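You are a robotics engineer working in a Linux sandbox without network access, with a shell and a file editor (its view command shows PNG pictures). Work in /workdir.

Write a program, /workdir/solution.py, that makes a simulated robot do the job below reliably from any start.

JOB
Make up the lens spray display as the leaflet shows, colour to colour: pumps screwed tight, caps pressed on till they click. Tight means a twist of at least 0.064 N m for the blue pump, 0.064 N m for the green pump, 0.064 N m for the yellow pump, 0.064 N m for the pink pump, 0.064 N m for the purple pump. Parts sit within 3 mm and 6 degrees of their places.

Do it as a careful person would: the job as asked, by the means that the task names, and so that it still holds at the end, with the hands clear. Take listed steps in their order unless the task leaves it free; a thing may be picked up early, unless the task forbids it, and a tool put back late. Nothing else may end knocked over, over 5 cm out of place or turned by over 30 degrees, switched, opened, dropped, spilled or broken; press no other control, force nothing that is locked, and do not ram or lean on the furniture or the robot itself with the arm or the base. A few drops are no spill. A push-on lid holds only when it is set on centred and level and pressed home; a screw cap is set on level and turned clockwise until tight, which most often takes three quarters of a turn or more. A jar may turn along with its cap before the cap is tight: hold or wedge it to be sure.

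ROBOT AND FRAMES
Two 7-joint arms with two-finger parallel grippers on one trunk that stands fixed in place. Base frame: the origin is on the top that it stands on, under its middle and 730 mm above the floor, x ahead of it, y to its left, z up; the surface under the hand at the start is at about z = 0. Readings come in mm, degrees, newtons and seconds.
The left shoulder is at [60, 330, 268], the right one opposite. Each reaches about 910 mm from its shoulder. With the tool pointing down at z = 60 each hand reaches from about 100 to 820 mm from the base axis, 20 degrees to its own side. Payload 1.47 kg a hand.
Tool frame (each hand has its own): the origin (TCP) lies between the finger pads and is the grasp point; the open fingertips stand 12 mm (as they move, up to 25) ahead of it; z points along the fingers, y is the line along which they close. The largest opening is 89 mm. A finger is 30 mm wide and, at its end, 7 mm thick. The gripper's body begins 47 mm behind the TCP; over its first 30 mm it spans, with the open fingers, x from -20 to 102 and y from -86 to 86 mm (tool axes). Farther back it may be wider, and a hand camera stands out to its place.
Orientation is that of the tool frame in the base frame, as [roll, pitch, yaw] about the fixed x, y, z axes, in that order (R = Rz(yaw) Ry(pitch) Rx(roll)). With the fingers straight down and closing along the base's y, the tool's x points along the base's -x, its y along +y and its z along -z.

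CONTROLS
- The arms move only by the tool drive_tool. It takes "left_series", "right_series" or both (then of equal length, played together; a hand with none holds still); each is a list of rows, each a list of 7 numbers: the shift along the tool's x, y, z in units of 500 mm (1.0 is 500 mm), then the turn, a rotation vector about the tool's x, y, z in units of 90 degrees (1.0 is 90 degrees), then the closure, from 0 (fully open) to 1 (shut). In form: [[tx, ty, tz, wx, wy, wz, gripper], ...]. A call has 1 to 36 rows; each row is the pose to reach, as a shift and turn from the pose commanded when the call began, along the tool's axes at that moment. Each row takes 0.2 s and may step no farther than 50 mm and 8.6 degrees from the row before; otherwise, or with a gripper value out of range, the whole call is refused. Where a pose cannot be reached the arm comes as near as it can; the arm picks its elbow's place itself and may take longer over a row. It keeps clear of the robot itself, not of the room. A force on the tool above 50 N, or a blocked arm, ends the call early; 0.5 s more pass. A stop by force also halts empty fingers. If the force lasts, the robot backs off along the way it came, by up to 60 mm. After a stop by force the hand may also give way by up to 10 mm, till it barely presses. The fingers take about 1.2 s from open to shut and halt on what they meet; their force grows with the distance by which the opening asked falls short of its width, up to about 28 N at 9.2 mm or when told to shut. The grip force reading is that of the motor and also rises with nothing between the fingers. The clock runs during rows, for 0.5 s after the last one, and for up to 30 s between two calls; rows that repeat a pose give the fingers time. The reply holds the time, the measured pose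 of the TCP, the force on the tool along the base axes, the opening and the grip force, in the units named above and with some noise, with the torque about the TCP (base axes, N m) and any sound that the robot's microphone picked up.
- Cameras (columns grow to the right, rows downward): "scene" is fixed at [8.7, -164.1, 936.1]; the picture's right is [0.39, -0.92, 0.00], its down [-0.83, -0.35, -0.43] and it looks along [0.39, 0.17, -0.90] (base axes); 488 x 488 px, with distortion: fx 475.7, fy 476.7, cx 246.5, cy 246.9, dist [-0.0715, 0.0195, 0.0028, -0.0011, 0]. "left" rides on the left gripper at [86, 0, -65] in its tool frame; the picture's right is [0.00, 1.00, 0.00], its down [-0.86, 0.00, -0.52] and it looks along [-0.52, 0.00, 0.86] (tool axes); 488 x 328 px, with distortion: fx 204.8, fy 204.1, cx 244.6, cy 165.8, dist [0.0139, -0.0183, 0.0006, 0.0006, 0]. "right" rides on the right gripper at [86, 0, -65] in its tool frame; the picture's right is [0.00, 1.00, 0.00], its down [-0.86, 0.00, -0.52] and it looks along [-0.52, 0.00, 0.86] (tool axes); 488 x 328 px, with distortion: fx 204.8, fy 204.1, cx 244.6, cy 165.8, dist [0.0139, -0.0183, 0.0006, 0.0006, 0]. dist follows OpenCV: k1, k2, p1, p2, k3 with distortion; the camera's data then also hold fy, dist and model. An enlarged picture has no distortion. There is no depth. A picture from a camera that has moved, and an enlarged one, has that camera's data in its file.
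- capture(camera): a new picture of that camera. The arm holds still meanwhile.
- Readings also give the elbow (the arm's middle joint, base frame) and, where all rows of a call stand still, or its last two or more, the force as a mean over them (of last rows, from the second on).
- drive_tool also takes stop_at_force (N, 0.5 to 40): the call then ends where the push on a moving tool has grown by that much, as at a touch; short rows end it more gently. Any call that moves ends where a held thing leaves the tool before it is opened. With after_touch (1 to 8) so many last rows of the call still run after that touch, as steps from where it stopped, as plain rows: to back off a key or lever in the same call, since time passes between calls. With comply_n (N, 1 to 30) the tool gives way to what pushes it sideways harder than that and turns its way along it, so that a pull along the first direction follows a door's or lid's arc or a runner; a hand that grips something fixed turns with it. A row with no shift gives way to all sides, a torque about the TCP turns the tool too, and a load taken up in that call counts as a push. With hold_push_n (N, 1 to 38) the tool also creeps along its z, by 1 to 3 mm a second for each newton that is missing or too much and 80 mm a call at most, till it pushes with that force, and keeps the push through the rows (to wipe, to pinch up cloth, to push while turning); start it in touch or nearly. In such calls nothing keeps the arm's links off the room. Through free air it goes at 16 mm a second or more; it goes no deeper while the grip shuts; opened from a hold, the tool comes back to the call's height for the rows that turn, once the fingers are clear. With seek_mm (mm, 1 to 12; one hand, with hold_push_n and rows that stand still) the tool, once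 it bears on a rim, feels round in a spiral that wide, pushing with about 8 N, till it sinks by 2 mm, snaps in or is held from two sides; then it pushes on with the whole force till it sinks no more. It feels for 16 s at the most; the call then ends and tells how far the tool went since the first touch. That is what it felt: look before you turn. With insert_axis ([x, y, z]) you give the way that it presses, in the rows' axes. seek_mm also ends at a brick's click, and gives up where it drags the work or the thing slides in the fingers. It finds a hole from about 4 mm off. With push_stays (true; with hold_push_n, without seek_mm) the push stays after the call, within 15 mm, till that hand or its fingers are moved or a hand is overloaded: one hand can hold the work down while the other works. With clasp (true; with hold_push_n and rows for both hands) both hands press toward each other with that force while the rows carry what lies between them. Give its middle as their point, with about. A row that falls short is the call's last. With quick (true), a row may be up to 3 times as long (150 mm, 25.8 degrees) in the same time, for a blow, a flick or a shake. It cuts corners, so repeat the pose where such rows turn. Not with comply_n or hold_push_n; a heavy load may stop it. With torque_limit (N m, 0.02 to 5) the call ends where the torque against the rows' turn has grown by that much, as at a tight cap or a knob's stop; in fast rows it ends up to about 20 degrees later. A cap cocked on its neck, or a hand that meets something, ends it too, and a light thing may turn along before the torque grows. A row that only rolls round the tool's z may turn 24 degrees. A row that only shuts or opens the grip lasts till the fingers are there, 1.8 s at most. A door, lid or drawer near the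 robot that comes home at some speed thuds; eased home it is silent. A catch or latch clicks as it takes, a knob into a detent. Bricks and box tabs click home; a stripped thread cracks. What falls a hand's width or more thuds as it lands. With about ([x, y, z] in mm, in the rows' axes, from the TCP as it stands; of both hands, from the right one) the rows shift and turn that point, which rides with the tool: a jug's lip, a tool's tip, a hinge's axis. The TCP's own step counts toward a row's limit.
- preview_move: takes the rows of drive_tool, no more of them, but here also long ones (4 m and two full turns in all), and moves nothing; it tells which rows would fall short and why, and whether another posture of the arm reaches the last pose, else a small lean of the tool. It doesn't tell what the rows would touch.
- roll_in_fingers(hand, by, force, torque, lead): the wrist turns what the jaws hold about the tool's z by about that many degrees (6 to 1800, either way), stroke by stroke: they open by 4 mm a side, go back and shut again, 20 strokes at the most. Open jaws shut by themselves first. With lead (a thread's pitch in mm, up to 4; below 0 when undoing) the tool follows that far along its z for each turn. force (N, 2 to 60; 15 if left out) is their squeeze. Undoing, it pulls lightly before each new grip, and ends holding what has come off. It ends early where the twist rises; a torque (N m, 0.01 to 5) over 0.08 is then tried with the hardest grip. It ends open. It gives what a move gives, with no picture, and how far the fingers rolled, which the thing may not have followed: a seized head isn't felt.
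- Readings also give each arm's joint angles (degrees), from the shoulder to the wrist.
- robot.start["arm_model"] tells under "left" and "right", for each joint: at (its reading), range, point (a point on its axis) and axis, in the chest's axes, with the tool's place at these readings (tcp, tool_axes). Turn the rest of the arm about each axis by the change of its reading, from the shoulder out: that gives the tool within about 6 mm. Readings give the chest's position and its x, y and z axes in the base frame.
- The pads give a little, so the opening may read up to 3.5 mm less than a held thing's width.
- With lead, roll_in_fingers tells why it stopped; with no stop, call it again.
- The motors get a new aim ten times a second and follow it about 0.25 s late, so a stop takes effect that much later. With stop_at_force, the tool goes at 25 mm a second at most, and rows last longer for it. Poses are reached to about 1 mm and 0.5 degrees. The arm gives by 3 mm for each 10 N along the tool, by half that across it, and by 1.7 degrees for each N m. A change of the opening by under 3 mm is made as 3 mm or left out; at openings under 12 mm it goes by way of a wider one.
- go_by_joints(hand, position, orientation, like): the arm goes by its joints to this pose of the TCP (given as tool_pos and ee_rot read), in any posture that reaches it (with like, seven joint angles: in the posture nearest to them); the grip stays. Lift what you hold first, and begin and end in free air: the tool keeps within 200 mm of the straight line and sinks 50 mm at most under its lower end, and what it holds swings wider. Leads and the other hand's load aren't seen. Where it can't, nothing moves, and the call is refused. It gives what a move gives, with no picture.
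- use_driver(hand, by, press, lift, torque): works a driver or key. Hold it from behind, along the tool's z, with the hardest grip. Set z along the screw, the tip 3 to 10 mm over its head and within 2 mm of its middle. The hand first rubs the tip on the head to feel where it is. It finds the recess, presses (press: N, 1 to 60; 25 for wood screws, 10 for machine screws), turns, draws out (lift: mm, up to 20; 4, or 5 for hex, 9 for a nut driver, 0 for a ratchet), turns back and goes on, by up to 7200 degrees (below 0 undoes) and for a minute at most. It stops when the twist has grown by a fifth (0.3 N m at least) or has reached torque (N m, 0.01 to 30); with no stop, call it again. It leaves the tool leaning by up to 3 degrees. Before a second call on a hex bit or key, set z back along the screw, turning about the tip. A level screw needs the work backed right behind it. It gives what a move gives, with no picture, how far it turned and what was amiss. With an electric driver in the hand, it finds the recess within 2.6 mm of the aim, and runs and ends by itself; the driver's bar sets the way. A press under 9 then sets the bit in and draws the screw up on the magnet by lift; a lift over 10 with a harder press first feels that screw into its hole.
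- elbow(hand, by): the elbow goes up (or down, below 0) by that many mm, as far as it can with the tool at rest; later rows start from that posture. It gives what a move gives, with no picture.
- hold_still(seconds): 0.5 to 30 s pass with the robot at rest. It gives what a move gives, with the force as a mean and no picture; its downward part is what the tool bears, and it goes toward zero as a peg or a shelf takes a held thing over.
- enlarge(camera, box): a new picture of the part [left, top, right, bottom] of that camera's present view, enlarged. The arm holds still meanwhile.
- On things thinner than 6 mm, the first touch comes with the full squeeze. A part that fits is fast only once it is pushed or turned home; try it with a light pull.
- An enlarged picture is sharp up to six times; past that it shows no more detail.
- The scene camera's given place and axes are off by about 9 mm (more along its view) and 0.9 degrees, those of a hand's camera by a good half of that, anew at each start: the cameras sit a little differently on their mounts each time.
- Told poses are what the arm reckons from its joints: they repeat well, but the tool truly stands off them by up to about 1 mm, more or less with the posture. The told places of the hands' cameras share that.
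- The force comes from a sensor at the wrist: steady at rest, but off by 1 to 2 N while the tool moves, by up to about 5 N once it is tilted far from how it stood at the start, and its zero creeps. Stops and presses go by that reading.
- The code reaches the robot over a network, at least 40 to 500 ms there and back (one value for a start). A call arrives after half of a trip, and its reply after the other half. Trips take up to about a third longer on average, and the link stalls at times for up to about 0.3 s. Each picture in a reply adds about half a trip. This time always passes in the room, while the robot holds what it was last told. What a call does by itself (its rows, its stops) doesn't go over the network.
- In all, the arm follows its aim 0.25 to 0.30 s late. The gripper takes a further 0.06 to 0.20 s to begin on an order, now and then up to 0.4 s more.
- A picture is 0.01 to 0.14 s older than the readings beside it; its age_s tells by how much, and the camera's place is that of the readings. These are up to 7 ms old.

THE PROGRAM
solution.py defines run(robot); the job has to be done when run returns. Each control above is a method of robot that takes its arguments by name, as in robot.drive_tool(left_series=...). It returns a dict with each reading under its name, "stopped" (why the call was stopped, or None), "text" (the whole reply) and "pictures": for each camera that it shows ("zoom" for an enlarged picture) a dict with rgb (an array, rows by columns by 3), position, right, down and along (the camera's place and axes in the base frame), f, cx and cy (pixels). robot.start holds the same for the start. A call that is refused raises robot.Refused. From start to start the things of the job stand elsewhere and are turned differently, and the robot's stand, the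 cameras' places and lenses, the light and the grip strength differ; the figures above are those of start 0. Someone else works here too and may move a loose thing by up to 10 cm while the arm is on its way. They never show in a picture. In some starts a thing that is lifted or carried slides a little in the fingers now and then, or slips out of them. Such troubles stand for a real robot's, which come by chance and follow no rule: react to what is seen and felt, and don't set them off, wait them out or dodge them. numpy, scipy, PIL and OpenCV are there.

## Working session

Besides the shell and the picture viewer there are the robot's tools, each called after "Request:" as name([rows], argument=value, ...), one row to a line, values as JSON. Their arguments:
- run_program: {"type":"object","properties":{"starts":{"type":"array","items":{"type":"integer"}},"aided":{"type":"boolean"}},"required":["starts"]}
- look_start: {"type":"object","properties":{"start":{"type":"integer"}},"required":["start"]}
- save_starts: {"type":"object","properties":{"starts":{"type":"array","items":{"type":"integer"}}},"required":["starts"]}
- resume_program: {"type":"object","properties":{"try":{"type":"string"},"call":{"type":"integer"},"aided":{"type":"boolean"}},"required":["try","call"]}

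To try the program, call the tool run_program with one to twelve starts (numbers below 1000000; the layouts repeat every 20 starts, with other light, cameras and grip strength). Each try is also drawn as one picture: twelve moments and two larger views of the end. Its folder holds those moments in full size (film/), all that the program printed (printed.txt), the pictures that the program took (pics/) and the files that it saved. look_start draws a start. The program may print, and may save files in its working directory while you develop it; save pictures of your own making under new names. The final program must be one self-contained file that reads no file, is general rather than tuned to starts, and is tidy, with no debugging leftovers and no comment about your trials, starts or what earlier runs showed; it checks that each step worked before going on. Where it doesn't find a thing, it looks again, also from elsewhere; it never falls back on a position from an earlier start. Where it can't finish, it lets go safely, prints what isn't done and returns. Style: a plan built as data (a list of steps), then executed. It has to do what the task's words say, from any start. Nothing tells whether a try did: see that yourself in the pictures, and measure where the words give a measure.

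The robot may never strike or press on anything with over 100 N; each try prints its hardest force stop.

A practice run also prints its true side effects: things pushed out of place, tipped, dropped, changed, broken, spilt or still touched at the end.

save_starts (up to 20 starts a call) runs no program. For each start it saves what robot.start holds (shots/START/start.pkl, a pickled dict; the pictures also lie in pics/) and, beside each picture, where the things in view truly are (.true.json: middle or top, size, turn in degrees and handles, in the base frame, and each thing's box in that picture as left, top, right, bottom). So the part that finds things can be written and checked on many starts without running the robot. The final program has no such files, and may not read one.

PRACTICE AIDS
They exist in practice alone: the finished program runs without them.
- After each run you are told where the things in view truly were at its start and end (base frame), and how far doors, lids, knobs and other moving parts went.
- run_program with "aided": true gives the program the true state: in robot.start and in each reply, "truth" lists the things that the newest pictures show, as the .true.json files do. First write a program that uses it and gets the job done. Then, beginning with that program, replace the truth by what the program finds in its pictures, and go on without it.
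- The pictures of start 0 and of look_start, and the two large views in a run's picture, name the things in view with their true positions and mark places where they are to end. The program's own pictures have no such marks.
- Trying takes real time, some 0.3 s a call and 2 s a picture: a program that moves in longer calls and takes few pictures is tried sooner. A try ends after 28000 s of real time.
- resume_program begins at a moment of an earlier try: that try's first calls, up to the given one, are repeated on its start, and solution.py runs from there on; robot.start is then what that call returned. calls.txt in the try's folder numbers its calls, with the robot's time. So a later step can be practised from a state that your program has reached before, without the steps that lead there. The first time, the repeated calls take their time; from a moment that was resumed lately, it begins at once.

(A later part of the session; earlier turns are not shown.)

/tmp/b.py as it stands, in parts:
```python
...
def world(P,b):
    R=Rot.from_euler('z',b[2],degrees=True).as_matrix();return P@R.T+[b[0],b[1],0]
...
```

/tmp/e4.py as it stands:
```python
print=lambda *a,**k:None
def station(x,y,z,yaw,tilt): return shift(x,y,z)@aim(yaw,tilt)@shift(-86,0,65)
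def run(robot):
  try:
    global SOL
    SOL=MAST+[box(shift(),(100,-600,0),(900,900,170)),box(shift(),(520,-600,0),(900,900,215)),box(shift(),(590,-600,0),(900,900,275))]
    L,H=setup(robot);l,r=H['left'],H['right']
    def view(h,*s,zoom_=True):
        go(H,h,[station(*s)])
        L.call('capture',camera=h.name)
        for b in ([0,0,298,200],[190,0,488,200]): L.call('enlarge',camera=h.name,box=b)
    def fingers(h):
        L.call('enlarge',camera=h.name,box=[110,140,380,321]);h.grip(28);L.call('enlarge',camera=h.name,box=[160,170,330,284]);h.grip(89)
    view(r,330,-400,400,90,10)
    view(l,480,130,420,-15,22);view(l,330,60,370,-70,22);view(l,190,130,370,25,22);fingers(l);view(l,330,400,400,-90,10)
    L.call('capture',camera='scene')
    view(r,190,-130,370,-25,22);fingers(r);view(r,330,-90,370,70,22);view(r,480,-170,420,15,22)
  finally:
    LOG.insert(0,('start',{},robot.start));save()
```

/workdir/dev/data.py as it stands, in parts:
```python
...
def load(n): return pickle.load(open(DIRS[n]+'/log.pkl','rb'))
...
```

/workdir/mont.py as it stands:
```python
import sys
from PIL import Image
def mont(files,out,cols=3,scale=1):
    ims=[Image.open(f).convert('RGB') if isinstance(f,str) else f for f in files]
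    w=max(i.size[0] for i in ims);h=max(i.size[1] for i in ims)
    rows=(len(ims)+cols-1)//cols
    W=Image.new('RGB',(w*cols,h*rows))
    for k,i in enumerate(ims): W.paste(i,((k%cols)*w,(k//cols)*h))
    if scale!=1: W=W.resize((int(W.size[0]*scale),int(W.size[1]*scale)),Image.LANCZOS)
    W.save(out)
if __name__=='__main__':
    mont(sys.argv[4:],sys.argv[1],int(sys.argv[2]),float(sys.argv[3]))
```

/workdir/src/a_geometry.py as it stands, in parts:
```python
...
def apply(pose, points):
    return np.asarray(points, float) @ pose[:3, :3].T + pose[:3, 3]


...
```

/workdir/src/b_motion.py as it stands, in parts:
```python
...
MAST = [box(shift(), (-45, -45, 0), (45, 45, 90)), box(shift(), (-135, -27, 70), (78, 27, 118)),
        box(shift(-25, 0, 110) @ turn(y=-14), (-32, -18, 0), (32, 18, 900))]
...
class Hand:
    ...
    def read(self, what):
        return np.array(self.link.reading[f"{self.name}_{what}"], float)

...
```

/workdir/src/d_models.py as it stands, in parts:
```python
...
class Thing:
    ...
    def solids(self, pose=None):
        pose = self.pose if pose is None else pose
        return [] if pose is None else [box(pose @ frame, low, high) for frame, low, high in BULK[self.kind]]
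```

```bash
cd /workdir; cat src/c_vision.py src/d_models.py
```

```text
# ---------------------------------------------------------------- pictures

# Hue, the difference in hue at which a tint has faded out, and the saturation at which it is full.
TINTS = {"blue": (215, 26, 0.55), "green": (131, 45, 0.42), "yellow": (49, 14, 0.62), "pink": (334, 30, 0.38),
         "purple": (265, 32, 0.42), "wood": (28, 14, 0.35), "navy": (213, 26, 0.42)}
LAYERS = (*TINTS, "white", "dark")


def twist(six):
    """A small move: three shifts and three turns."""
    return shift(*six[:3]) @ turn(*six[3:])


class View:
    """A picture from a hand's camera, split into layers that tell how well each pixel fits a tint."""

    def __init__(self, picture, hand):
        self.hand, self.tool, self.width = hand, hand.pose, hand.width
        self.wide = "dist" in picture
        if hand.mount is None:
            told = shift(*picture["position"])
            told[:3, :3] = Rotation.from_matrix(
                np.transpose([picture[axis] for axis in ("right", "down", "along")])).as_matrix()
            hand.mount = inverse(self.tool) @ told
        self.focal, self.centre = picture["f"], np.array([picture["cx"], picture["cy"]])
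        rgb = np.asarray(picture["rgb"], np.float32)
        if self.wide:
            lens = np.array([[self.focal, 0, picture["cx"]], [0, picture["fy"], picture["cy"]], [0, 0, 1]])
            plain = np.array([[self.focal, 0, picture["cx"]], [0, self.focal, picture["cy"]], [0, 0, 1]])
            maps = cv2.initUndistortRectifyMap(lens, np.array(picture["dist"], float), None, plain,
                                               rgb.shape[1::-1], cv2.CV_32FC1)
            rgb = cv2.remap(rgb, *maps, cv2.INTER_CUBIC, borderMode=cv2.BORDER_REPLICATE).clip(0)
        rgb = cv2.GaussianBlur(rgb, (0, 0), 0.7) + 1
        if hand.cast is None:
            ratios = (rgb / rgb[..., 1:2])[rgb[..., 1] > 50]
            hand.cast = np.median(ratios[abs(ratios - 1).max(1) < 0.2], 0)
        self.rgb = rgb / hand.cast
        hue, saturation, value = cv2.split(cv2.cvtColor(self.rgb, cv2.COLOR_RGB2HSV))
        saturation *= value / (value + 3)
        layers = [np.clip(2 - 2 * abs(wrap(hue - middle)) / spread, 0, 1)
                  * np.clip((saturation / full - 0.35) / 0.65, 0, 1) for middle, spread, full in TINTS.values()]
        layers += [2.5 * np.log(self.rgb.min(2) + 8), -1.5 * np.log(value + 8)]
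        self.layers = np.array(layers, np.float16)
        self.mask()

    @property
    def pose(self):
        return self.tool @ self.hand.mount

    def pixels(self, local):
        """Where points in the camera's frame appear."""
        return self.centre + self.focal * local[..., :2] / np.maximum(local[..., 2:], 1)

    def mask(self, fingers=True):
        """Marks as blind the picture's rim and what the hand's own fingers hide."""
        blind = np.ones(self.rgb.shape[:2], np.uint8)
        blind[2:-2, 2:-2] = 0
        spheres = hand_spheres(round(self.width))
        spheres = spheres[(spheres[:, 3] < 11) & (abs(spheres[:, 0]) < 20)]
        local = apply(inverse(self.hand.mount), spheres[:, :3])
        for pixel, depth, radius in zip(self.pixels(local), local[:, 2], spheres[:, 3]):
            if fingers and depth > 25:
                cv2.circle(blind, pixel.round().astype(int).tolist(), int((radius + 1.5) * self.focal / depth), 1, -1)
        self.blind = blind.astype(bool)

    def cells(self, pixels):
        """The rows and columns nearest to the pixels."""
        height, width = self.blind.shape
        return (np.clip(pixels[..., 1] + 0.5, 0, height - 1).astype(int),
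                np.clip(pixels[..., 0] + 0.5, 0, width - 1).astype(int))

    def sees(self, points, solids=()):
        """Which points lie in the picture with nothing in front of them."""
        seen = ~self.blind[self.cells(self.pixels(apply(inverse(self.pose), points)))]
        for pose, half in solids:
            if seen.any():
                to_solid = inverse(pose)
                eye = apply(to_solid, self.pose[:3, 3])
                rays = apply(to_solid, points[seen]) - eye + 1e-9
                faces = (np.array([-half, half]) - eye)[:, None] / rays
                enter, leave = faces.min(0).max(1), faces.max(0).min(1)
                seen[seen] = (enter > leave) | (enter > 1 - 3 / norm(rays)) | (leave < 0)
        return seen


# ---------------------------------------------------------------- outlines

@dataclass
class Edges:
    """Points on the edges of a shape. An edge shows where its own face is seen and the face beyond it is not."""
    point: np.ndarray
    along: np.ndarray
    face: np.ndarray
    beyond: np.ndarray
    layer: np.ndarray

    def __add__(self, other):
        return Edges(*(np.concatenate(pair) for pair in zip(vars(self).values(), vars(other).values())))

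    def moved(self, pose):
        turned = (v @ pose[:3, :3].T for v in (self.along, self.face, self.beyond))
        return Edges(apply(pose, self.point), *turned, self.layer)

    def shown(self, view, poses, solids=()):
        """The edge points that show at each of the poses: which pose, which point, its place in the camera's
        frame and the way out of its face in the picture."""
        to_camera = inverse(view.pose) @ poses
        eyes = inverse(to_camera)[:, :3, 3]
        own = eyes @ self.face.T > (self.point * self.face).sum(1)
        which, index = np.nonzero(own & (eyes @ self.beyond.T < (self.point * self.beyond).sum(1)))
        local = np.einsum("nab,nb->na", to_camera[which, :3, :3], self.point[index]) + to_camera[which, :3, 3]
        seen = view.sees(apply(view.pose, local), solids)
        which, index, local = which[seen], index[seen], local[seen]
        out = np.cross(local, np.einsum("nab,nb->na", to_camera[which, :3, :3], self.along[index]))[:, :2]
        return which, index, local, out / (norm(out)[:, None] + 1e-9)


def edge(a, b, face, beyond, tint, spacing):
    """The edge from a to b, which runs anticlockwise round its face."""
    count = max(1, round(norm(b - a) / spacing))
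    points = a + (np.arange(count)[:, None] + 0.5) / count * (b - a)
    return Edges(points, *(np.tile(v, (count, 1)) for v in ((b - a) / norm(b - a), face, beyond)),
                 np.full(count, LAYERS.index(tint)))


def joined(parts):
    return sum(parts[1:], parts[0])


def mark(corners, z, tint, spacing=5):
    """A patch of a tint that faces up."""
    up, ring = np.array([0, 0, 1.0]), np.c_[corners, np.full(len(corners), z)]
    return joined([edge(a, b, up, -up, tint, spacing) for a, b in zip(ring, np.roll(ring, -1, 0))])


def prism(corners, low, high, tint, spacing=4, ends="both"):
    """An upright prism; ends tells which of its rims are free: "low", "high", "both" or "none"."""
    up = np.array([0, 0, 1.0])
    foot, top = (np.c_[corners, np.full(len(corners), z)] for z in (low, high))
    sides = np.cross(foot - np.roll(foot, 1, 0), up)
    sides /= norm(sides)[:, None]
    lines = [(foot[k - 1], top[k - 1], sides[k - 1], sides[k]) for k in range(len(foot))]
    lines += [(top[k - 1], top[k], up, sides[k]) for k in range(len(foot)) if ends in ("high", "both")]
    lines += [(foot[k], foot[k - 1], -up, sides[k]) for k in range(len(foot)) if ends in ("low", "both")]
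    return joined([edge(a, b, one, two, tint, spacing) + edge(b, a, two, one, tint, spacing)
                   for a, b, one, two in lines])


def circle(radius, x=0.0, y=0.0, count=16):
    angles = np.arange(count) * 2 * np.pi / count
    return np.c_[np.cos(angles), np.sin(angles)] * radius * (1 + 3.3 / count ** 2) + (x, y)


def oblong(length, width, x=0.0, y=0.0):
    return np.array([(1, -1), (1, 1), (-1, 1), (-1, -1)]) * (length / 2, width / 2) + (x, y)


# ---------------------------------------------------------------- matching outlines to pictures

def likeness(views, edges, poses, solids=(), give=1.5):
    """For each pose, how well the outline fits the pictures, from 0 to 1. It may be off by give mm."""
    total, weight = np.zeros(len(poses)), np.zeros(len(poses))
    for view in views:
        which, index, local, out = edges.shown(view, poses, solids)
        scale = view.focal / norm(local)
        pixels, step = view.pixels(local), out * np.maximum(1.2, give * scale)[:, None]
        inner, outer = view.cells(pixels - step), view.cells(pixels + 1.5 * step)
        contrast = np.clip(view.layers[(edges.layer[index], *inner)] - view.layers[(edges.layer[index], *outer)], -1, 1)
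        worth = np.minimum(scale, 2) ** 2 * ~view.blind[outer]
        total += np.bincount(which, contrast * worth, len(poses))
        weight += np.bincount(which, worth, len(poses))
    return total / (weight + 8)


def sightings(view, edges, pose, reach, solids=()):
    """Looks for each edge within reach mm of where it should be. For those that are found: the model's point,
    the normal of the plane of sight on which it lies, in the camera's frame, and how sure that is in mm."""
    _, index, local, out = edges.shown(view, pose[None], solids)
    scale = view.focal / norm(local)
    step = np.maximum(0.4, reach * scale / 10)
    pixels = view.pixels(local)[:, None] + out[:, None] * (step[:, None] * np.arange(-15, 16))[..., None]
    if not len(index):
        return np.zeros((0, 3)), np.zeros((0, 3)), np.zeros(0)
    colours = cv2.remap(view.rgb, pixels.astype(np.float32), None, cv2.INTER_LINEAR, borderMode=cv2.BORDER_REPLICATE)
    slope = norm(gaussian_filter1d(colours, 1.0, axis=1, order=1))[:, 4:-4]
    cells = view.cells(pixels)
    tint = view.layers[(edges.layer[index][:, None], *cells)].astype(float)
    fall = np.clip(tint[:, :-8] - tint[:, 8:], 0, 1) * ~(view.blind[cells][:, :-8] | view.blind[cells][:, 8:])
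    peak = (slope[:, 1:-1] >= slope[:, :-2]) & (slope[:, 1:-1] > slope[:, 2:])
    merit = peak * (fall * np.sqrt(slope))[:, 1:-1] * (1 - 0.005 * np.arange(-10, 11) ** 2)
    rows, best = np.arange(len(index)), merit.argmax(1) + 1
    before, here, after = (slope[rows, best + k] for k in (-1, 0, 1))
    offset = best - 11 + 0.5 * (before - after) / np.minimum(before - 2 * here + after, -1e-9)
    found = (merit.max(1) > 0) & (fall[rows, best] > 0.15)
    place = (pixels[:, 15] + out * (step * offset)[:, None] - view.centre)[found] / view.focal
    planes = np.c_[out[found], -(out[found] * place).sum(1)]
    return edges.point[index[found]], planes / norm(planes)[:, None], np.hypot(0.35 / scale[found], 0.12)


def misfit(view, pose, points, planes):
    """How far the points are off their planes of sight, and how that changes with a twist of the thing
    and with a twist of the camera."""
    to_camera = inverse(view.pose) @ pose
    local, normals = apply(to_camera, points), planes @ to_camera[:3, :3]
    return ((local * planes).sum(1), np.c_[normals, np.radians(np.cross(points, normals))],
            -np.c_[planes, np.radians(np.cross(local, planes))])


def settle(gaps, slopes, spread, play, done):
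    """The change that best closes the gaps, outliers aside. Play tells how far each unknown may lie from
    its first guess, and done how far it has gone already."""
    play, change = np.maximum(play, 1e-4), np.zeros(len(play))
    for _ in range(6):
        weights = 1 / (spread ** 2 + (gaps + slopes @ change) ** 2)
        change = np.linalg.solve((slopes.T * weights) @ slopes + np.diag(play ** -2),
                                 -(slopes.T * weights) @ gaps - done / play ** 2)
    return change


def fit(views, edges, pose, play, reaches=(6, 4, 2.5, 1.5), solids=()):
    """Moves the pose till the outline lies on the edges in the pictures."""
    done = np.zeros(6)
    for reach in reaches:
        rows = []
        for view in views:
            points, planes, spread = sightings(view, edges, pose, reach, solids)
            rows.append((*misfit(view, pose, points, planes)[:2], np.hypot(spread, reach / 8)))
        change = settle(*map(np.concatenate, zip(*rows)), np.array(play, float), done)
        pose, done = pose @ twist(change), done + change
    return pose


GRID = 4.0
TABLE_X, TABLE_Y = np.arange(-40, 760, GRID), np.arange(-560, 560, GRID)


def plan_view(views, tint, z, solids=()):
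    """How much the views agree that there is a tint at this height, over the whole table."""
    points = np.stack(np.meshgrid(TABLE_X, TABLE_Y, [z]), -1).reshape(-1, 3)
    total, weight = np.zeros(len(points)), np.zeros(len(points))
    for view in views:
        seen = view.sees(points, solids)
        local = apply(inverse(view.pose), points[seen])
        worth = (view.focal / norm(local)) ** 2 * ((view.pose[2, 3] - z) / norm(local)) ** 2
        total[seen] += worth * view.layers[(LAYERS.index(tint), *view.cells(view.pixels(local)))]
        weight[seen] += worth
    return (total / (weight + 0.02)).reshape(len(TABLE_Y), -1).astype(np.float32)


def spots(plan, length, width, count, rim=10):
    """The level poses at which an oblong of this size stands out most in a plan view."""
    span = np.arange(-(n := int((length / 2 + width / 2 + rim) / GRID)), n + 1) * GRID
    x, y = np.meshgrid(span, span)
    yaws = np.arange(0, 180, 180 if length == width else 4)
    scores = []
    for angle in np.radians(yaws):
        out = np.maximum(abs(x * np.cos(angle) + y * np.sin(angle)) - length / 2,
                         abs(y * np.cos(angle) - x * np.sin(angle)) - width / 2)
        inner, outer = out <= 0, (out > 0) & (out <= rim)
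        scores.append(cv2.filter2D(plan, -1, inner / inner.sum() - 0.6 * outer / outer.sum()))
    best = np.max(scores, 0)
    rows, columns = np.nonzero((best == cv2.dilate(best, np.ones((7, 7)))) & (best > 0.05))
    order = np.argsort(-best[rows, columns])[:count]
    yaw = yaws[np.argmax(scores, 0)]
    return [flat(TABLE_X[c], TABLE_Y[r], yaw[r, c]) for r, c in zip(rows[order], columns[order])]


# ---------------------------------------------------------------- the things

# A part's z is its axis. Its origin is the middle of its foot; for a pump, of its collar's foot.
BOTTLE_HEIGHT = 77.0
SHOULDER = 66.0
COLLAR_HEIGHT = 16.0
TUBE_LENGTH = 48.5
BLOCK_HEIGHT = 28.0
HOLDER_HEIGHT = 56.0
CARD_HEIGHT = 160.0

# Places in the block's frame.
POCKETS = {colour: shift(50.0 * (k - 2), -12, 8) for k, colour in enumerate(COLOURS)}
SLOT = shift(0, 27, 8)

LEAFLET_SHEET = shift(z=5.5) @ turn(x=60)

# What each kind of thing fills: boxes by their frame and their low and high corners.
BULK = {
    "block": [(shift(), (-130, -40, 0), (130, 40, BLOCK_HEIGHT))],
    "holder": [(shift(), (-135, -22, 0), (135, 22, HOLDER_HEIGHT))],
    "stand": [(shift(), (-110, -20, 0), (110, 20, 20))],
    "card": [(shift(), (-100, -1.5, 0), (100, 1.5, CARD_HEIGHT))],
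    "leaflet": [(LEAFLET_SHEET, (-210, 0, -8), (210, 297, 0)), (shift(), (-210, 30, 0), (210, 193, 40)),
                (shift(), (-210, 90, 0), (210, 193, 150))],
    "bottle": [(shift(), (-14, -14, 0), (14, 14, SHOULDER)), (shift(), (-8, -8, SHOULDER), (8, 8, BOTTLE_HEIGHT))],
    "pump": [(shift(), (-11.5, -11.5, 0), (11.5, 11.5, COLLAR_HEIGHT)), (shift(), (-7.5, -7.5, 0), (7.5, 7.5, 34)),
             (shift(), (-1.5, -1.5, -TUBE_LENGTH), (1.5, 1.5, 0))],
    "cap": [(shift(), (-10, -10, 0), (10, 10, 24))],
}


def rod(radius, low, high, tint, ends="both", spacing=4):
    return prism(circle(radius, count=16 if radius > 3 else 8), low, high, tint, spacing, ends)


@lru_cache(maxsize=None)
def outline(kind, colour=None):
    """The edges by which a thing is known in pictures."""
    if kind == "block":
        parts = [prism(oblong(260, 80), 0, BLOCK_HEIGHT, "wood", 16),
                 mark(oblong(203, 4.4, *SLOT[:2, 3]), BLOCK_HEIGHT, "dark", 8)]
        for tint, pocket in POCKETS.items():
            parts += [mark(oblong(29, 29, *pocket[:2, 3]), BLOCK_HEIGHT, "dark", 4),
                      mark(oblong(29, 9, pocket[0, 3], -33.5), BLOCK_HEIGHT, tint, 6)]
    elif kind == "holder":
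        parts = [mark(circle(3, 55 * k, count=8), HOLDER_HEIGHT, "dark") for k in range(-2, 3)]
        parts.append(prism(oblong(270, 44), 0, HOLDER_HEIGHT, "wood", 12))
    elif kind == "stand":
        parts = [prism(oblong(220, 40), 0, 20, "wood", 10)]
    elif kind == "card":
        face = joined([mark(oblong(200, 48, 0, 136), 1.5, "navy", 6), mark(oblong(200, 92, 0, 66), 1.5, "white", 12),
                       mark(circle(18, -21, 80), 1.5, "dark"), mark(circle(18, 21, 80), 1.5, "dark")]).moved(turn(x=90))
        parts = [face, face.moved(turn(z=180)), mark(oblong(200, 3), CARD_HEIGHT, "white", 8)]
    elif kind == "leaflet":
        parts = [mark(oblong(420, 297, 0, 148.5), 0, "white", 12).moved(LEAFLET_SHEET)]
    elif kind == "bottle":
        corners = np.vstack([apply(turn(z=90 * k), [(13.8, 12.2, 0), (12.2, 13.8, 0)])[:, :2] for k in range(4)])
        label = mark(oblong(19.6, 32.4), 14.05, "white", 4).moved(shift(z=41.8) @ turn(x=90))
        parts = [prism(corners, 0.8, 64.5, colour, 5), rod(7.8, 70, BOTTLE_HEIGHT, colour, "high"),
                 mark(circle(5.3), BOTTLE_HEIGHT, "dark")] + [label.moved(turn(z=90 * k)) for k in range(4)]
    elif kind == "pump":
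        parts = [rod(11.7, 0, COLLAR_HEIGHT, colour), rod(7.8, 17, 21.3, "white", "none"),
                 rod(7.1, 23.8, 34, "white", "high"), rod(1.5, -TUBE_LENGTH, -5, "white", "none", 6)]
    else:
        parts = [rod(10, 0, 24, colour)]
    return joined(parts)


CAP_MOUTH = mark(circle(8.3), 0, "dark").moved(turn(x=180))
CAP_FLIPPED = shift(z=24) @ turn(x=180)


def finger_edges(width):
    """Those edges of the two open fingers that stand out against the background."""
    tip, pad, (x, y, _) = fingertip(width), width / 2, np.eye(3)
    lines = [((15, pad + 6.3, tip - 1.4), (15, pad + 2.7, tip - 1.4), x, 0.5),
             ((15, pad + 7, tip - 11), (15, pad + 7, tip - 3), x, 1.5),
             ((10, pad, tip - 2), (-10, pad, tip - 2), -y, 3), ((-15, pad, tip - 6), (-15, pad, tip - 26), -y, 3)]
    mirror = np.array([1, -1, 1])
    lines += [(b * mirror, a * mirror, face * mirror, spacing) for a, b, face, spacing in lines]
    return joined([edge(np.array(a), np.array(b), face, -face, "dark", spacing) for a, b, face, spacing in lines])


@dataclass(eq=False)
class Thing:
    kind: str
    colour: str = None
    pose: np.ndarray = None

    def __str__(self):
        return f"{self.colour or ''} {self.kind}".strip()

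    @property
    def edges(self):
        return outline(self.kind, self.colour)

    def solids(self, pose=None):
        pose = self.pose if pose is None else pose
        return [] if pose is None else [box(pose @ frame, low, high) for frame, low, high in BULK[self.kind]]
```

```bash
cd /workdir; cat src/e_finding.py src/f_grasps.py; cat dev/off.py dev/data.py
```

```text
# ---------------------------------------------------------------- finding things

ON_TABLE = (20, 20, 0, 0, 0, 20)


@dataclass
class Stance:
    """A way in which a part can rest: its pose over a spot of the table, the height at which its colour shows,
    the turns that differ, and the play that it has."""
    rest: np.ndarray
    height: float
    yaws: range
    play: tuple = ON_TABLE


STANCES = {
    "bottle": [Stance(shift(), 66, range(0, 90, 15)), Stance(shift(-36, 0, 14) @ turn(y=90), 20, range(0, 360, 10))],
    "pump": [Stance(shift(-8, 0, 11.7) @ turn(y=90), 12, range(0, 360, 10), (20, 20, 0.2, 0, 1, 20)),
             Stance(shift(z=HOLDER_HEIGHT), HOLDER_HEIGHT + 8, range(1))],
    "cap": [Stance(shift(), 14, range(1)), Stance(shift(-12, 0, 10) @ turn(y=90), 12, range(0, 180, 15))],
}


def around(pose, far, step, yaws=(0,)):
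    """Level poses on a grid round a pose."""
    span = np.arange(-far, far + step / 2, step)
    return np.array([pose @ shift(x, y) for x, y in product(span, span)])[:, None] @ [turn(z=yaw) for yaw in yaws]


def match(views, edges, guesses, play=ON_TABLE, solids=(), give=3.0):
    """Fits the outline, beginning at the best of the guesses; gives how well it then fits, and its pose."""
    guesses = np.reshape(guesses, (-1, 4, 4))
    rough = [view for view in views if view.wide] or views
    scores = likeness(rough, edges, guesses, solids, give)
    if scores.max() < 0.06:
        return 0.0, guesses[0]
    pose = fit(views, edges, guesses[scores.argmax()], play, (2 * give, give, 2, 1.5), solids)
    return likeness(views, edges, pose[None], solids)[0], pose


def best(matches):
    return max(matches, key=lambda found: found[0], default=(0.0, None))


def calibrate(views, block):
    """Finds how the cameras sit on the hands, from how they see the block and the open fingers.

    Takes a guess at the block's pose and gives a better one."""
    edges, seen = outline("block"), []
    for view in views:
        score, pose = match([view], edges, around(block, 20, 5, (-3, 0, 3)), (20, 20, 10, 1.5, 1.5, 20))
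        if score > 0.5:
            seen.append((view, *sightings(view, edges, pose, 2)))
    hands = list(dict.fromkeys(view.hand for view in views))
    if any(sum(view.hand is hand for view, *_ in seen) < 2 for hand in hands):
        raise Trouble("the block is not seen well enough")
    play = np.r_[50, 50, 0.2, 0, 0, 50, np.tile((6, 6, 6, 0.6, 0.6, 0.6), len(hands))]
    done = np.zeros(len(play))
    for view in views:
        view.mask(fingers=False)
    for reach in (0, 0, 6, 4, 2, 1.5):
        fingers = [(view, *sightings(view, finger_edges(view.width), view.tool, reach)) for view in views if reach]
        rows = []
        for k, (view, points, planes, spread) in enumerate(seen + fingers):
            on_block = k < len(seen)
            gaps, by_thing, by_camera = misfit(view, block if on_block else view.tool, points, planes)
            slopes = np.hstack([by_thing * on_block] + [by_camera * (hand is view.hand) for hand in hands])
            rows.append((gaps, slopes, np.hypot(spread, 3 if on_block else reach / 8)))
        change = settle(*map(np.concatenate, zip(*rows)), play, done)
        done, block = done + change, block @ twist(change[:6])
        for hand, step in zip(hands, change[6:].reshape(-1, 6)):
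            hand.mount = hand.mount @ twist(step)
    for view in views:
        view.mask()
    return block


def find_block(views, solids=()):
    plan = plan_view(views, "wood", BLOCK_HEIGHT - 8)
    return best(match(views, outline("block"), around(spot, 10, 5, (0, 180)), solids=solids, give=4)
                for spot in spots(plan, 260, 80, 4))


def find_holder(views):
    plan = plan_view(views, "wood", HOLDER_HEIGHT)
    return best(match(views, outline("holder"), around(spot, 8, 4), give=4) for spot in spots(plan, 270, 44, 3))


def find_card(views):
    """The card in its stand, by the stand's wood or by the card's dark band."""
    guesses = spots(plan_view(views, "wood", 4), 220, 40, 10) + spots(plan_view(views, "navy", 136), 200, 24, 2)
    return best(match(views, outline("card"), around(spot @ shift(z=3), 24, 8, (-4, 0, 4)), (20, 20, 0, 2, 0, 20), give=4)
                for spot in guesses)


def find_leaflets(views):
    """The leaflets that lean at the back of the table."""
    guesses = around(shift(550, 0), 0, 1, (-94, -90, -86)).reshape(1, -1, 4, 4)
    guesses = (np.array([shift(x, y) for x in range(-120, 130, 10) for y in range(-300, 760, 12)])[:, None] @ guesses)
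    guesses = guesses.reshape(-1, 4, 4)
    scores = likeness([view for view in views if view.wide], outline("leaflet"), guesses, give=7)
    found = []
    for _ in range(2):
        score, pose = best(match(views, outline("leaflet"), guesses[k], give=8) for k in np.argsort(-scores)[:6])
        if score > 0.4:
            found.append(pose)
        scores[abs(guesses[:, 1, 3] - pose[1, 3]) < 400] = -1
    return found


def find_clutter(views, known, leaflets):
    """Solids over the wooden racks that are no part of this job. A rack by a leaflet holds tall things."""
    plan = np.minimum(plan_view(views, "wood", 8), plan_view(views, "wood", 24)) > 0.5
    x, y = np.meshgrid(TABLE_X, TABLE_Y)
    points = np.stack([x, y, np.full(x.shape, 10)], -1)
    plan &= (x > 120) & (y > -380)
    for pose, half in known:
        plan &= (abs(apply(inverse(pose), points)) > half + 22).any(-1)
    plan = cv2.morphologyEx(plan.astype(np.uint8), cv2.MORPH_CLOSE, np.ones((13, 3)))
    racks = [((TABLE_X[c] - 6, TABLE_Y[r] - 6), (TABLE_X[c + w - 1] + 6, TABLE_Y[r + h - 1] + 6))
             for c, r, w, h, area in cv2.connectedComponentsWithStats(plan)[2][1:] if area > 100 and h > 20]
    solids = []
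    for (left, near), (right, far) in racks:
        far += 300 * (far > TABLE_Y[-5])
        tall = any(abs(pose[0, 3] - right) < 45 for pose in leaflets)
        solids.append(box(shift(), (left, near, 0), (right, far, HOLDER_HEIGHT if tall else 32)))
        if tall:
            solids.append(box(shift(), (left, near + 20, 0), (right + 20, far, 175)))
    if len(racks) > 1:
        solids.append(box(shift(), (*np.min([low for low, _ in racks], 0), 0), (*np.max([high for _, high in racks], 0), 15)))
    return solids


def find_part(views, part, solids, others=(), stances=None, near=None):
    """The best match for a part, away from the other things of its colour, and within reach of near if given."""
    rough = [view for view in views if view.wide] or views
    found = []
    for stance in stances or STANCES[part.kind]:
        if best(found)[0] > 0.6:
            break
        edges = part.edges.moved(stance.rest)
        for spot in spots(plan_view(rough, part.colour, stance.height, solids), 22, 22, 6):
            if near is not None and norm(spot[:2, 3] - near[:2, 3]) > 160:
                continue
            score, pose = match(views, edges, around(spot, 3, 3, stance.yaws), stance.play, solids, 2.5)
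            if not any(inside(other.solids(), apply(pose, (0, 0, stance.height)), 4) for other in others):
                found.append((score, pose @ stance.rest))
            if best(found)[0] > 0.6:
                break
    score, pose = best(found)
    if part.kind == "cap" and score:
        mouths = likeness(views, CAP_MOUTH, np.array([pose, pose @ CAP_FLIPPED]), solids)
        if mouths[1] > mouths[0] + 0.25 * (lean(pose) < 45):
            pose = pose @ CAP_FLIPPED
    return score, pose


def inside(solids, point, margin=0.0):
    return any((abs(apply(inverse(pose), point)) < half + margin).all() for pose, half in solids)


# ---------------------------------------------------------------- grasps

@dataclass
class Grip:
    """How a kind of thing is held: its width, the heights on its axis at which the pads may meet it,
    how far the fingers may reach past that point, and the turn after which it is the same again."""
    width: float
    heights: tuple
    depths: tuple
    period: int


GRIPS = {"bottle": Grip(28, (58, 48), (17, 11, 7), 90), "pump": Grip(23, (8, 12), (9.2, 6, 4), 15),
         "cap": Grip(20, (16, 20), (10, 7.5, 5), 15), "card": Grip(3, (150,), (30,), 180),
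         "holder": Grip(44, (46,), (22, 14), 180)}
MOST_LEAN = 62.0


def grasps(thing):
    """Ways to hold a thing as it lies: the tool's poses in the thing's frame, and what each has against it."""
    grip, up = GRIPS[thing.kind], thing.pose[2, :3]
    lying = abs(up[2]) < 0.7
    if lying:
        rolls = (0,) if thing.kind == "bottle" else (0, -7, 7, -14, 14)
        facing = 90 * round(heading(up) / 90) if thing.kind == "bottle" else heading(up)
        turns = [(facing + half + roll, abs(roll)) for half in (0, 180) for roll in rolls]
    else:
        turns = [(angle, 0) for angle in range(0, 360, grip.period)]
    poses, costs = [], []
    for (angle, roll), tilt in product(turns, range(-180, 180, 10)):
        attitude = aim(angle, tilt)
        down = -up @ attitude[:3, :3]
        if down[2] < np.cos(np.radians(MOST_LEAN)):
            continue
        for (k, height), (j, depth) in product(enumerate(grip.heights), enumerate(grip.depths)):
            aside = np.sign(down[0]) * max(0, 15 - depth / max(2 * abs(down[0]), 1e-3))
            behind = (depth - (15 - abs(aside)) * abs(down[0])) / down[2]
            poses.append(shift(z=height) @ attitude @ shift(-aside, 0, behind - fingertip(grip.width)))
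            costs.append(roll + 4 * k + 6 * j)
    return np.array(poses), np.array(costs, float)
"""offline helpers: exec the sources, build views from logs"""
import sys,glob,time;sys.path[:0]=['/workdir/dev','/workdir']
for f in sorted(glob.glob('/workdir/src/[a-z]_*.py')): exec(compile(open(f).read(),f,'exec'))
from data import *
from mont import mont
from PIL import Image
np.set_printoptions(precision=2,suppress=True,linewidth=200)
class FH:
    def __init__(s,name): s.name=name;s.mount=None;s.cast=None
    def set(s,r):
        s.pose=shift(*r[s.name+'_tool_pos']);s.pose[:3,:3]=Rotation.from_euler('xyz',r[s.name+'_ee_rot'],degrees=True).as_matrix();s.width=r[s.name+'_gripper_width']
def views_of(L,H=None):
    H=H or {n:FH(n) for n in HANDS};out=[];last=None
    for i,(a,k,r) in enumerate(L):
        if 'left_tool_pos' in r: last=r
        if a in('capture','enlarge') and k['camera']!='scene':
            h=H[k['camera']];h.set(last);v=View(list(r['pictures'].values())[0],h);v.box=k.get('box');v.i=i;v.truth={t['name']:t for t in r.get('truth',[])};out.append(v)
    return H,out
def draw(v,items,scale=2,solids=(),reach=None,gain=1.3):
    im=np.clip(255*(v.rgb/255)**(1/gain),0,255).astype(np.uint8);im[v.blind,0]=np.minimum(im[v.blind,0].astype(int)+25,255)
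    im=cv2.resize(im,None,fx=scale,fy=scale,interpolation=cv2.INTER_CUBIC)
    for e,p in items:
        _,i,loc,out=e.shown(v,p[None],solids)
        for u,o in zip(v.pixels(loc),out):
            a=(u+.5)*scale-.5;cv2.line(im,tuple((a*16).astype(int).tolist()),tuple(((a+o*2.5)*16).astype(int).tolist()),(255,0,0),1,cv2.LINE_AA,4)
    return Image.fromarray(im)
def tpose(t): return flat(t['centre'][0],t['centre'][1],t['yaw'])

def survey_views(n):
    L=load(n);H,V=views_of(L);T=alltruth(L);cal=pickle.load(open('/tmp/cal.pkl','rb'))[n]
    for k in H:H[k].mount=cal[0][k]
    for v in V:v.mask()
    return H,V,T,cal[1]
def crop(v,items,X,half,size=300,solids=(),gain=1.3):
    l=apply(inverse(v.pose),X);u=v.pixels(l);r=half*v.focal/l[2];k=size/2/r
    M=np.array([[k,0,size/2-k*u[0]],[0,k,size/2-k*u[1]]])
    im=np.clip(255*(v.rgb/255)**(1/gain),0,255).astype(np.uint8);im[v.blind,0]=np.minimum(im[v.blind,0].astype(int)+25,255)
    im=cv2.warpAffine(im,M,(size,size),flags=cv2.INTER_CUBIC)
    for e,p in items:
        _,i,loc,out=e.shown(v,p[None],solids)
        for a,o in zip(v.pixels(loc)@M[:,:2].T+M[:,2],out):
            cv2.line(im,tuple((a*16).astype(int).tolist()),tuple(((a+o*2)*16).astype(int).tolist()),(255,0,0),1,cv2.LINE_AA,4)
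    return Image.fromarray(im)
def bestview(V,X,k=0):
    c=[v for v in V if v.sees(np.array([X])).all()]
    return sorted(c,key=lambda v:-v.focal/norm(v.pose[:3,3]-X))[min(k,len(c)-1)]
import pickle,glob,numpy as np
DIRS={int(d.split('start')[1]):d for d in sorted(glob.glob('/workdir/runs/02[234]_start*')) if not d.endswith('31')}
def load(n): return pickle.load(open(DIRS[n]+'/log.pkl','rb'))
def alltruth(L):
    t={}
    for n,k,r in L:
        for x in r.get('truth',[]): t[x['name']]=x
    return t
```

```bash
cd /workdir; cat /tmp/t11.py; echo ------; cat /tmp/t12.py; echo -----; cat dev/t.py; echo -----; cat dev/e4.py; echo ----; cat dev/fake.py; cat last.sh mont.py; ls runs | tail -5
```

```text
exec(open('/workdir/dev/off.py').read())
WORLD={};ims=[]
for n in sorted(DIRS):
    L=load(n);H,V=views_of(L);T=alltruth(L);V=[v for v in V if v.box is None or v.box[1]==0];t0=time.time()
    s,b=find_block(V);b=calibrate(V,b)
    hs,h=find_holder(V);cs,c=find_card(V);ls=find_leaflets(V)
    th=[Thing('block',None,b),Thing('holder',None,h),Thing('card',None,c),Thing('stand',None,flat(*c[:2,3],heading(c[:,0])))]+[Thing('leaflet',None,l) for l in ls]
    S=[s for t in th for s in t.solids()];cl=find_clutter(V,S,ls);out=[];t1=time.time()
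    for kind in ('bottle','pump','cap'):
      for c in COLOURS:
        p=Thing(kind,c);s,p.pose=find_part(V,p,S,[t for t in th if t.colour==c]);th.append(p);t=T.get(f'{c} {kind}')
        e=norm(apply(p.pose,[0,0,dict(bottle=38.5,pump=-7.25,cap=12)[kind]])-t['centre']) if t else 0
        if e>2.5 or s<.45 or abs(lean(p.pose)-(t['tilt'] if t else 0))>5: out.append(f'{p} {s:.2f} {e:.1f} {lean(p.pose):.0f}')
    print(n,round(t1-t0),round(time.time()-t1),[(l[:2,3].round().tolist(),round(heading(l[:,0]))) for l in ls],len(cl),out,flush=True)
    WORLD[n]=([(t.kind,t.colour,t.pose) for t in th],cl)
    im=np.full((330,240,3),255,np.uint8)
    for (p,hf),col in [(s,(150,150,150)) for s in cl]+[(s,dict(blue=(0,0,255),green=(0,160,0),yellow=(200,180,0),pink=(255,80,160),purple=(120,0,200)).get(t.colour,(0,0,0))) for t in th for s in t.solids()]:
        q=apply(p,np.array(list(product(*[(-a,a) for a in hf]))));u=np.c_[q[:,0]*.33,(560-q[:,1])*.33]
        cv2.polylines(im,[cv2.convexHull((u*16).astype(np.int32))],True,col,1,cv2.LINE_AA,4)
    cv2.putText(im,str(n),(0,15),0,.5,(0,0,0));ims.append(Image.fromarray(im))
pickle.dump(WORLD,open('/workdir/dev/world.pkl','wb'));mont(ims,'pics/a.png',7,1.15)
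------
exec(open('/workdir/dev/off.py').read())
WORLD=pickle.load(open('/workdir/dev/world.pkl','rb'))
class R: pass
for n,(th,cl) in WORLD.items():
    st=load(n)[0][2];r=R();r.start=st;h=Hand(Link(r),'left')
    th=[Thing(*t) for t in th];b=th[0].pose;out=[]
    for p in th:
        if p.kind not in('bottle','pump','cap'):continue
        G,c=grasps(p);P=p.pose@G;res=[]
        lam=np.degrees(np.arccos(np.clip(-P[:,2,2],-1,1)));pl=np.degrees(np.arccos(np.clip(-G[:,2,2],-1,1)))
        for mode in ('start','step','noholder'):
            S=MAST+cl
            for t in th:
                if t is p or (mode=='noholder' and t.kind=='holder'):continue
                if mode!='start' and t.kind=='bottle' and p.kind!='bottle': S=S+t.solids(b@POCKETS[t.colour])
                elif mode!='start' and t.kind=='pump' and p.kind=='cap': S=S+t.solids(b@POCKETS[t.colour]@shift(z=66))
                else: S=S+t.solids()
            g=Space(h.arm,S,np.array([[0,0,2000,1.]]),GRIPS[p.kind].width+6).hand_gap(P)
            res+=[g[c<13].max(),g[(c<13)&(pl<65)].max()]
        if min(res[2:4])<4: out.append(f'{p} {np.round(res).astype(int)}')
    print(n,'; '.join(out))
-----

import pickle,time
np.set_printoptions(precision=2,suppress=True,linewidth=200)
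LOG=[]
_call=Link.call
def call(self,control,**k):
    r=_call(self,control,**k);LOG.append((control,k,r));return r
Link.call=call
def say(h,tag=''):
    r=h.link.reading;e=inverse(h.ordered)@h.pose
    print(tag,r['t'],h.pose[:3,3],'err',h.pose[:3,3]-h.ordered[:3,3],rotvec(e),'w',h.width,h.read('gripper_force'),'F',h.force,'M',h.read('moment'),'j7',h.joints[6],[l for l in r['text'].split('\n') if not l.startswith(('left_','right_','chest','t:')) and 'joints allow' not in l])
def T(r): return {t['name']:t for t in r.get('truth',[])}
def show(L,*names):
    t=T(L.call('capture',camera='scene'))
    for n in names: print('   ',{k:v for k,v in t.get(n,{}).items() if k!='size'})
    return t
def zoom(h,X,half):
    T_=h.pose; c=apply(T_,[86,0,-65]); ax=np.array([[0,1,0],[-.856,0,-.517],[-.517,0,.856]])@T_[:3,:3].T
    v=ax@(np.array(X)-c); u=205*v[0]/v[2]+244; w=205*v[1]/v[2]+164; hw=half*205/v[2]; hh=hw*328/488
    return h.link.call('enlarge',camera=h.name,box=[int(x) for x in [max(0,u-hw),max(0,w-hh),min(488,u+hw),min(328,w+hh)]])
SOL=MAST+[box(shift(),(290,-160,0),(500,320,90)),box(shift(),(228,-257,0),(432,-246,165)),box(shift(),(540,-300,0),(750,700,270))]
def go(H,h,poses,width=None):
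    o=[x for x in H.values() if x is not h][0]
    S=Space(h.arm,SOL,o.spheres(),h.width);t0=time.time()
    P=S.postures(poses,h.joints);t1=time.time()
    for q in P:
        path=S.route(h.joints,q,np.random.default_rng(0))
        if path is not None: break
    print('plan',len(P),len(path),t1-t0,time.time()-t1)
    for q in path[1:]:
        h.swing(q);print('   like',q,'got',h.joints-q);say(h,'swing')
def setup(robot):
    if 'arm_model' not in robot.start: robot.start['arm_model']=ARM
    L=Link(robot);H={n:Hand(L,n) for n in HANDS}
    for h in H.values():
        if h.read('gripper_force')>10: h.closure=1.
    return L,H
def save(): pickle.dump(LOG,open('log.pkl','wb'))
ARM= {'left': {'at': [39.92, -11.06, -13.02, 121.09, -2.63, 69.72, -151.94], 'range': [[-175.0, 175.0], [-116.0, 118.0], [-175.0, 175.0], [-3.0, 181.0], [-175.0, 175.0], [-95.0, 178.0], [-175.0, 175.0]], 'point': [[60.0, 330.0, 0.0], [60.0, 330.0, 0.0], [16.9, 366.1, 287.6], [63.0, 342.9, 297.4], [371.9, 182.4, 251.3], [371.9, 182.4, 251.3], [438.9, 146.6, 154.3]], 'axis': [[0.0, 0.0, -1.0], [0.6417, 0.7669, 0.0], [0.1471, -0.1231, -0.9814], [0.4557, 0.8891, -0.0432], [-0.8278, 0.4411, 0.3467], [0.4702, 0.8825, -0.0001], [0.0001, 0.0001, 1.0]], 'slides': [False, False, False, False, False, False, False], 'tcp': [438.9, 146.6, 4.5], 'tool_axes': [[-1.0, -0.0002, 0.0001], [-0.0002, 1.0, -0.0001], [-0.0001, -0.0001, -1.0]]}, 'right': {'at': [77.16, -37.65, -45.55, 126.29, -26.12, 82.85, -138.27], 'range': [[-175.0, 175.0], [-116.0, 118.0], [-175.0, 175.0], [-3.0, 181.0], [-175.0, 175.0], [-95.0, 178.0], [-175.0, 175.0]], 'point': [[60.0, -330.0, 0.0], [60.0, -330.0, 0.0], [20.2, -504.5, 232.0], [63.2, -484.4, 254.5], [346.0, -277.9, 281.1], [346.0, -277.9, 281.1], [402.8, -227.4, 184.2]], 'axis': [[0.0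, 0.0, 1.0], [-0.975, 0.2222, 0.0], [-0.1357, -0.5955, 0.7918], [-0.5571, 0.7067, 0.436], [0.7407, 0.6603, -0.124], [-0.6656, 0.7464, -0.0008], [0.001, -0.0003, -1.0]], 'slides': [False, False, False, False, False, False, False], 'tcp': [403.0, -227.4, 34.4], 'tool_axes': [[-1.0, 0.0001, -0.001], [0.0001, 1.0, -0.0003], [0.001, -0.0003, -1.0]]}}
-----
def station(x,y,z,yaw,tilt): return shift(x,y,z)@aim(yaw,tilt)@shift(-86,0,65)
def run(robot):
  try:
    global SOL
    SOL=MAST+[box(shift(),(100,-600,0),(900,900,170)),box(shift(),(520,-600,0),(900,900,215)),box(shift(),(590,-600,0),(900,900,275))]
    L,H=setup(robot);l,r=H['left'],H['right']
    def view(h,*s,zoom_=True):
        go(H,h,[station(*s)])
        L.call('capture',camera=h.name)
        for b in ([0,0,298,200],[190,0,488,200]): L.call('enlarge',camera=h.name,box=b)
    def fingers(h):
        L.call('enlarge',camera=h.name,box=[110,140,380,321]);h.grip(28);L.call('enlarge',camera=h.name,box=[160,170,330,284]);h.grip(89)
    view(r,330,-400,400,90,10)
    view(l,480,130,420,-15,22);view(l,330,60,370,-70,22);view(l,190,130,370,25,22);fingers(l);view(l,330,400,400,-90,10)
    L.call('capture',camera='scene')
    view(r,190,-130,370,-25,22);fingers(r);view(r,330,-90,370,70,22);view(r,480,-170,420,15,22)
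  finally:
    LOG.insert(0,('start',{},robot.start));save()
----
import pickle,sys,numpy as np,copy
class Fake:
    class Refused(Exception): pass
    def __init__(s,g,start):
        s.g=g;s.start=start;s.r={k:v for k,v in start.items() if k not in('pictures','arm_model')}
        s.arm={h:g['Arm'](start['arm_model'][h],g['shift'](*start['chest position'])) for h in('left','right')}
        s.r['t']=0;s.r['text']='';s.r['stopped']=None
    def set(s,h,q):
        T=s.arm[h].tool(np.array([q]))[0];s.r[h+'_joint angles']=list(q);s.r[h+'_tool_pos']=list(T[:3,3]);s.r[h+'_ee_rot']=list(s.g['Rotation'].from_matrix(T[:3,:3]).as_euler('xyz',degrees=True))
    def go_by_joints(s,hand,position,orientation,like):
        s.r['t']+=1+abs(np.array(like)-s.r[hand+'_joint angles']).max()/60;s.set(hand,like);return dict(s.r)
    def drive_tool(s,**k):
        g=s.g
        for h in('left','right'):
            if h+'_series' in k:
                q=np.array([s.r[h+'_joint angles']]);T0=s.arm[h].tool(q)[0];prev=np.eye(4)
                assert len(k[h+'_series'])<=36
                for row in k[h+'_series']:
                    D=g['shift'](*np.array(row[:3])*500)@g['turn'](*np.array(row[3:6])*90);st=g['inverse'](prev)@D;prev=D
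                    assert g['norm'](st[:3,3])<=50 and (g['norm'](g['rotvec'](st))<=8.6 or g['norm'](g['rotvec'](st)[:2])<1e-6)
                    q,ok=s.arm[h].solve(T0@D,q,rounds=4);s.r['t']+=.2
                s.set(h,q[0]);s.r[h+'_gripper_width']=89*(1-row[6])
        s.r['t']+=.7;return dict(s.r)
    def capture(s,**k):
        sys.path.insert(0,'.');from truth import truth
        return {'truth':list(truth(2).values())}
    def enlarge(s,**k): return {}
    def hold_still(s,**k): return dict(s.r)
    def roll_in_fingers(s,**k): return dict(s.r)
if __name__=='__main__':
    g={};exec(open('solution.py').read(),g)
    st=pickle.load(open('shots/2/start.pkl','rb'))
    if len(sys.argv)>1: st.update(pickle.load(open(sys.argv[1],'rb'))[int(sys.argv[2])][2])
    g['save']=lambda:0
    g['run'](Fake(g,st))
d=$(ls -d runs/* | tail -1); echo $d; date; sed "s/\"[a-z]* joints allow[^\"]*\",\? \?//" $d/printed.txt | cut -c1-${1:-330} | grep -v '^zoom'; python3 mont.py pics/a.png 3 ${2:-1} $(ls $d/pics/*.png | grep -v /000_ | grep -v scene| head -20)
import sys
from PIL import Image
def mont(files,out,cols=3,scale=1):
    ims=[Image.open(f).convert('RGB') if isinstance(f,str) else f for f in files]
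    w=max(i.size[0] for i in ims);h=max(i.size[1] for i in ims)
    rows=(len(ims)+cols-1)//cols
    W=Image.new('RGB',(w*cols,h*rows))
    for k,i in enumerate(ims): W.paste(i,((k%cols)*w,(k//cols)*h))
    if scale!=1: W=W.resize((int(W.size[0]*scale),int(W.size[1]*scale)),Image.LANCZOS)
    W.save(out)
if __name__=='__main__':
    mont(sys.argv[4:],sys.argv[1],int(sys.argv[2]),float(sys.argv[3]))
023_start35
024_start36
024_start37
024_start38
024_start39
```

View /workdir/start0/pics/000_scene.png

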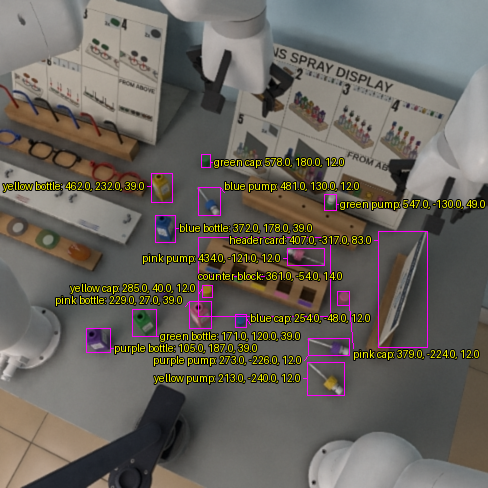

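```bash
cd /workdir; cat > dev/map.py <<'EOF'
exec(open('/workdir/dev/off.py').read())
WORLD=pickle.load(open('/workdir/dev/world.pkl','rb'))
def layout(th,cl,title,k=.45):
    im=np.full((int(1000*k),int(720*k),3),255,np.uint8)
    for (p,hf),col in [(s,(150,150,150)) for s in cl+MAST[:2]]+[(s,dict(blue=(0,0,255),green=(0,160,0),yellow=(200,180,0),pink=(255,80,160),purple=(120,0,200)).get(t.colour,(0,0,0))) for t in th for s in t.solids()]:
        q=apply(p,np.array(list(product(*[(-a,a) for a in hf]))));u=np.c_[q[:,0]*k,(520-q[:,1])*k]
        cv2.polylines(im,[cv2.convexHull((u*16).astype(np.int32))],True,col,1,cv2.LINE_AA,4)
    cv2.putText(im,str(title),(0,15),0,.5,(0,0,0));return Image.fromarray(im)
if __name__=='__main__':
    ims=[layout([Thing(*t) for t in th],cl,n) for n,(th,cl) in WORLD.items()]
    mont(ims[:10],'pics/a.png',5,1);mont(ims[10:],'pics/b.png',5,1)
EOF
python3 dev/map.py
```

```text
(no output)
```

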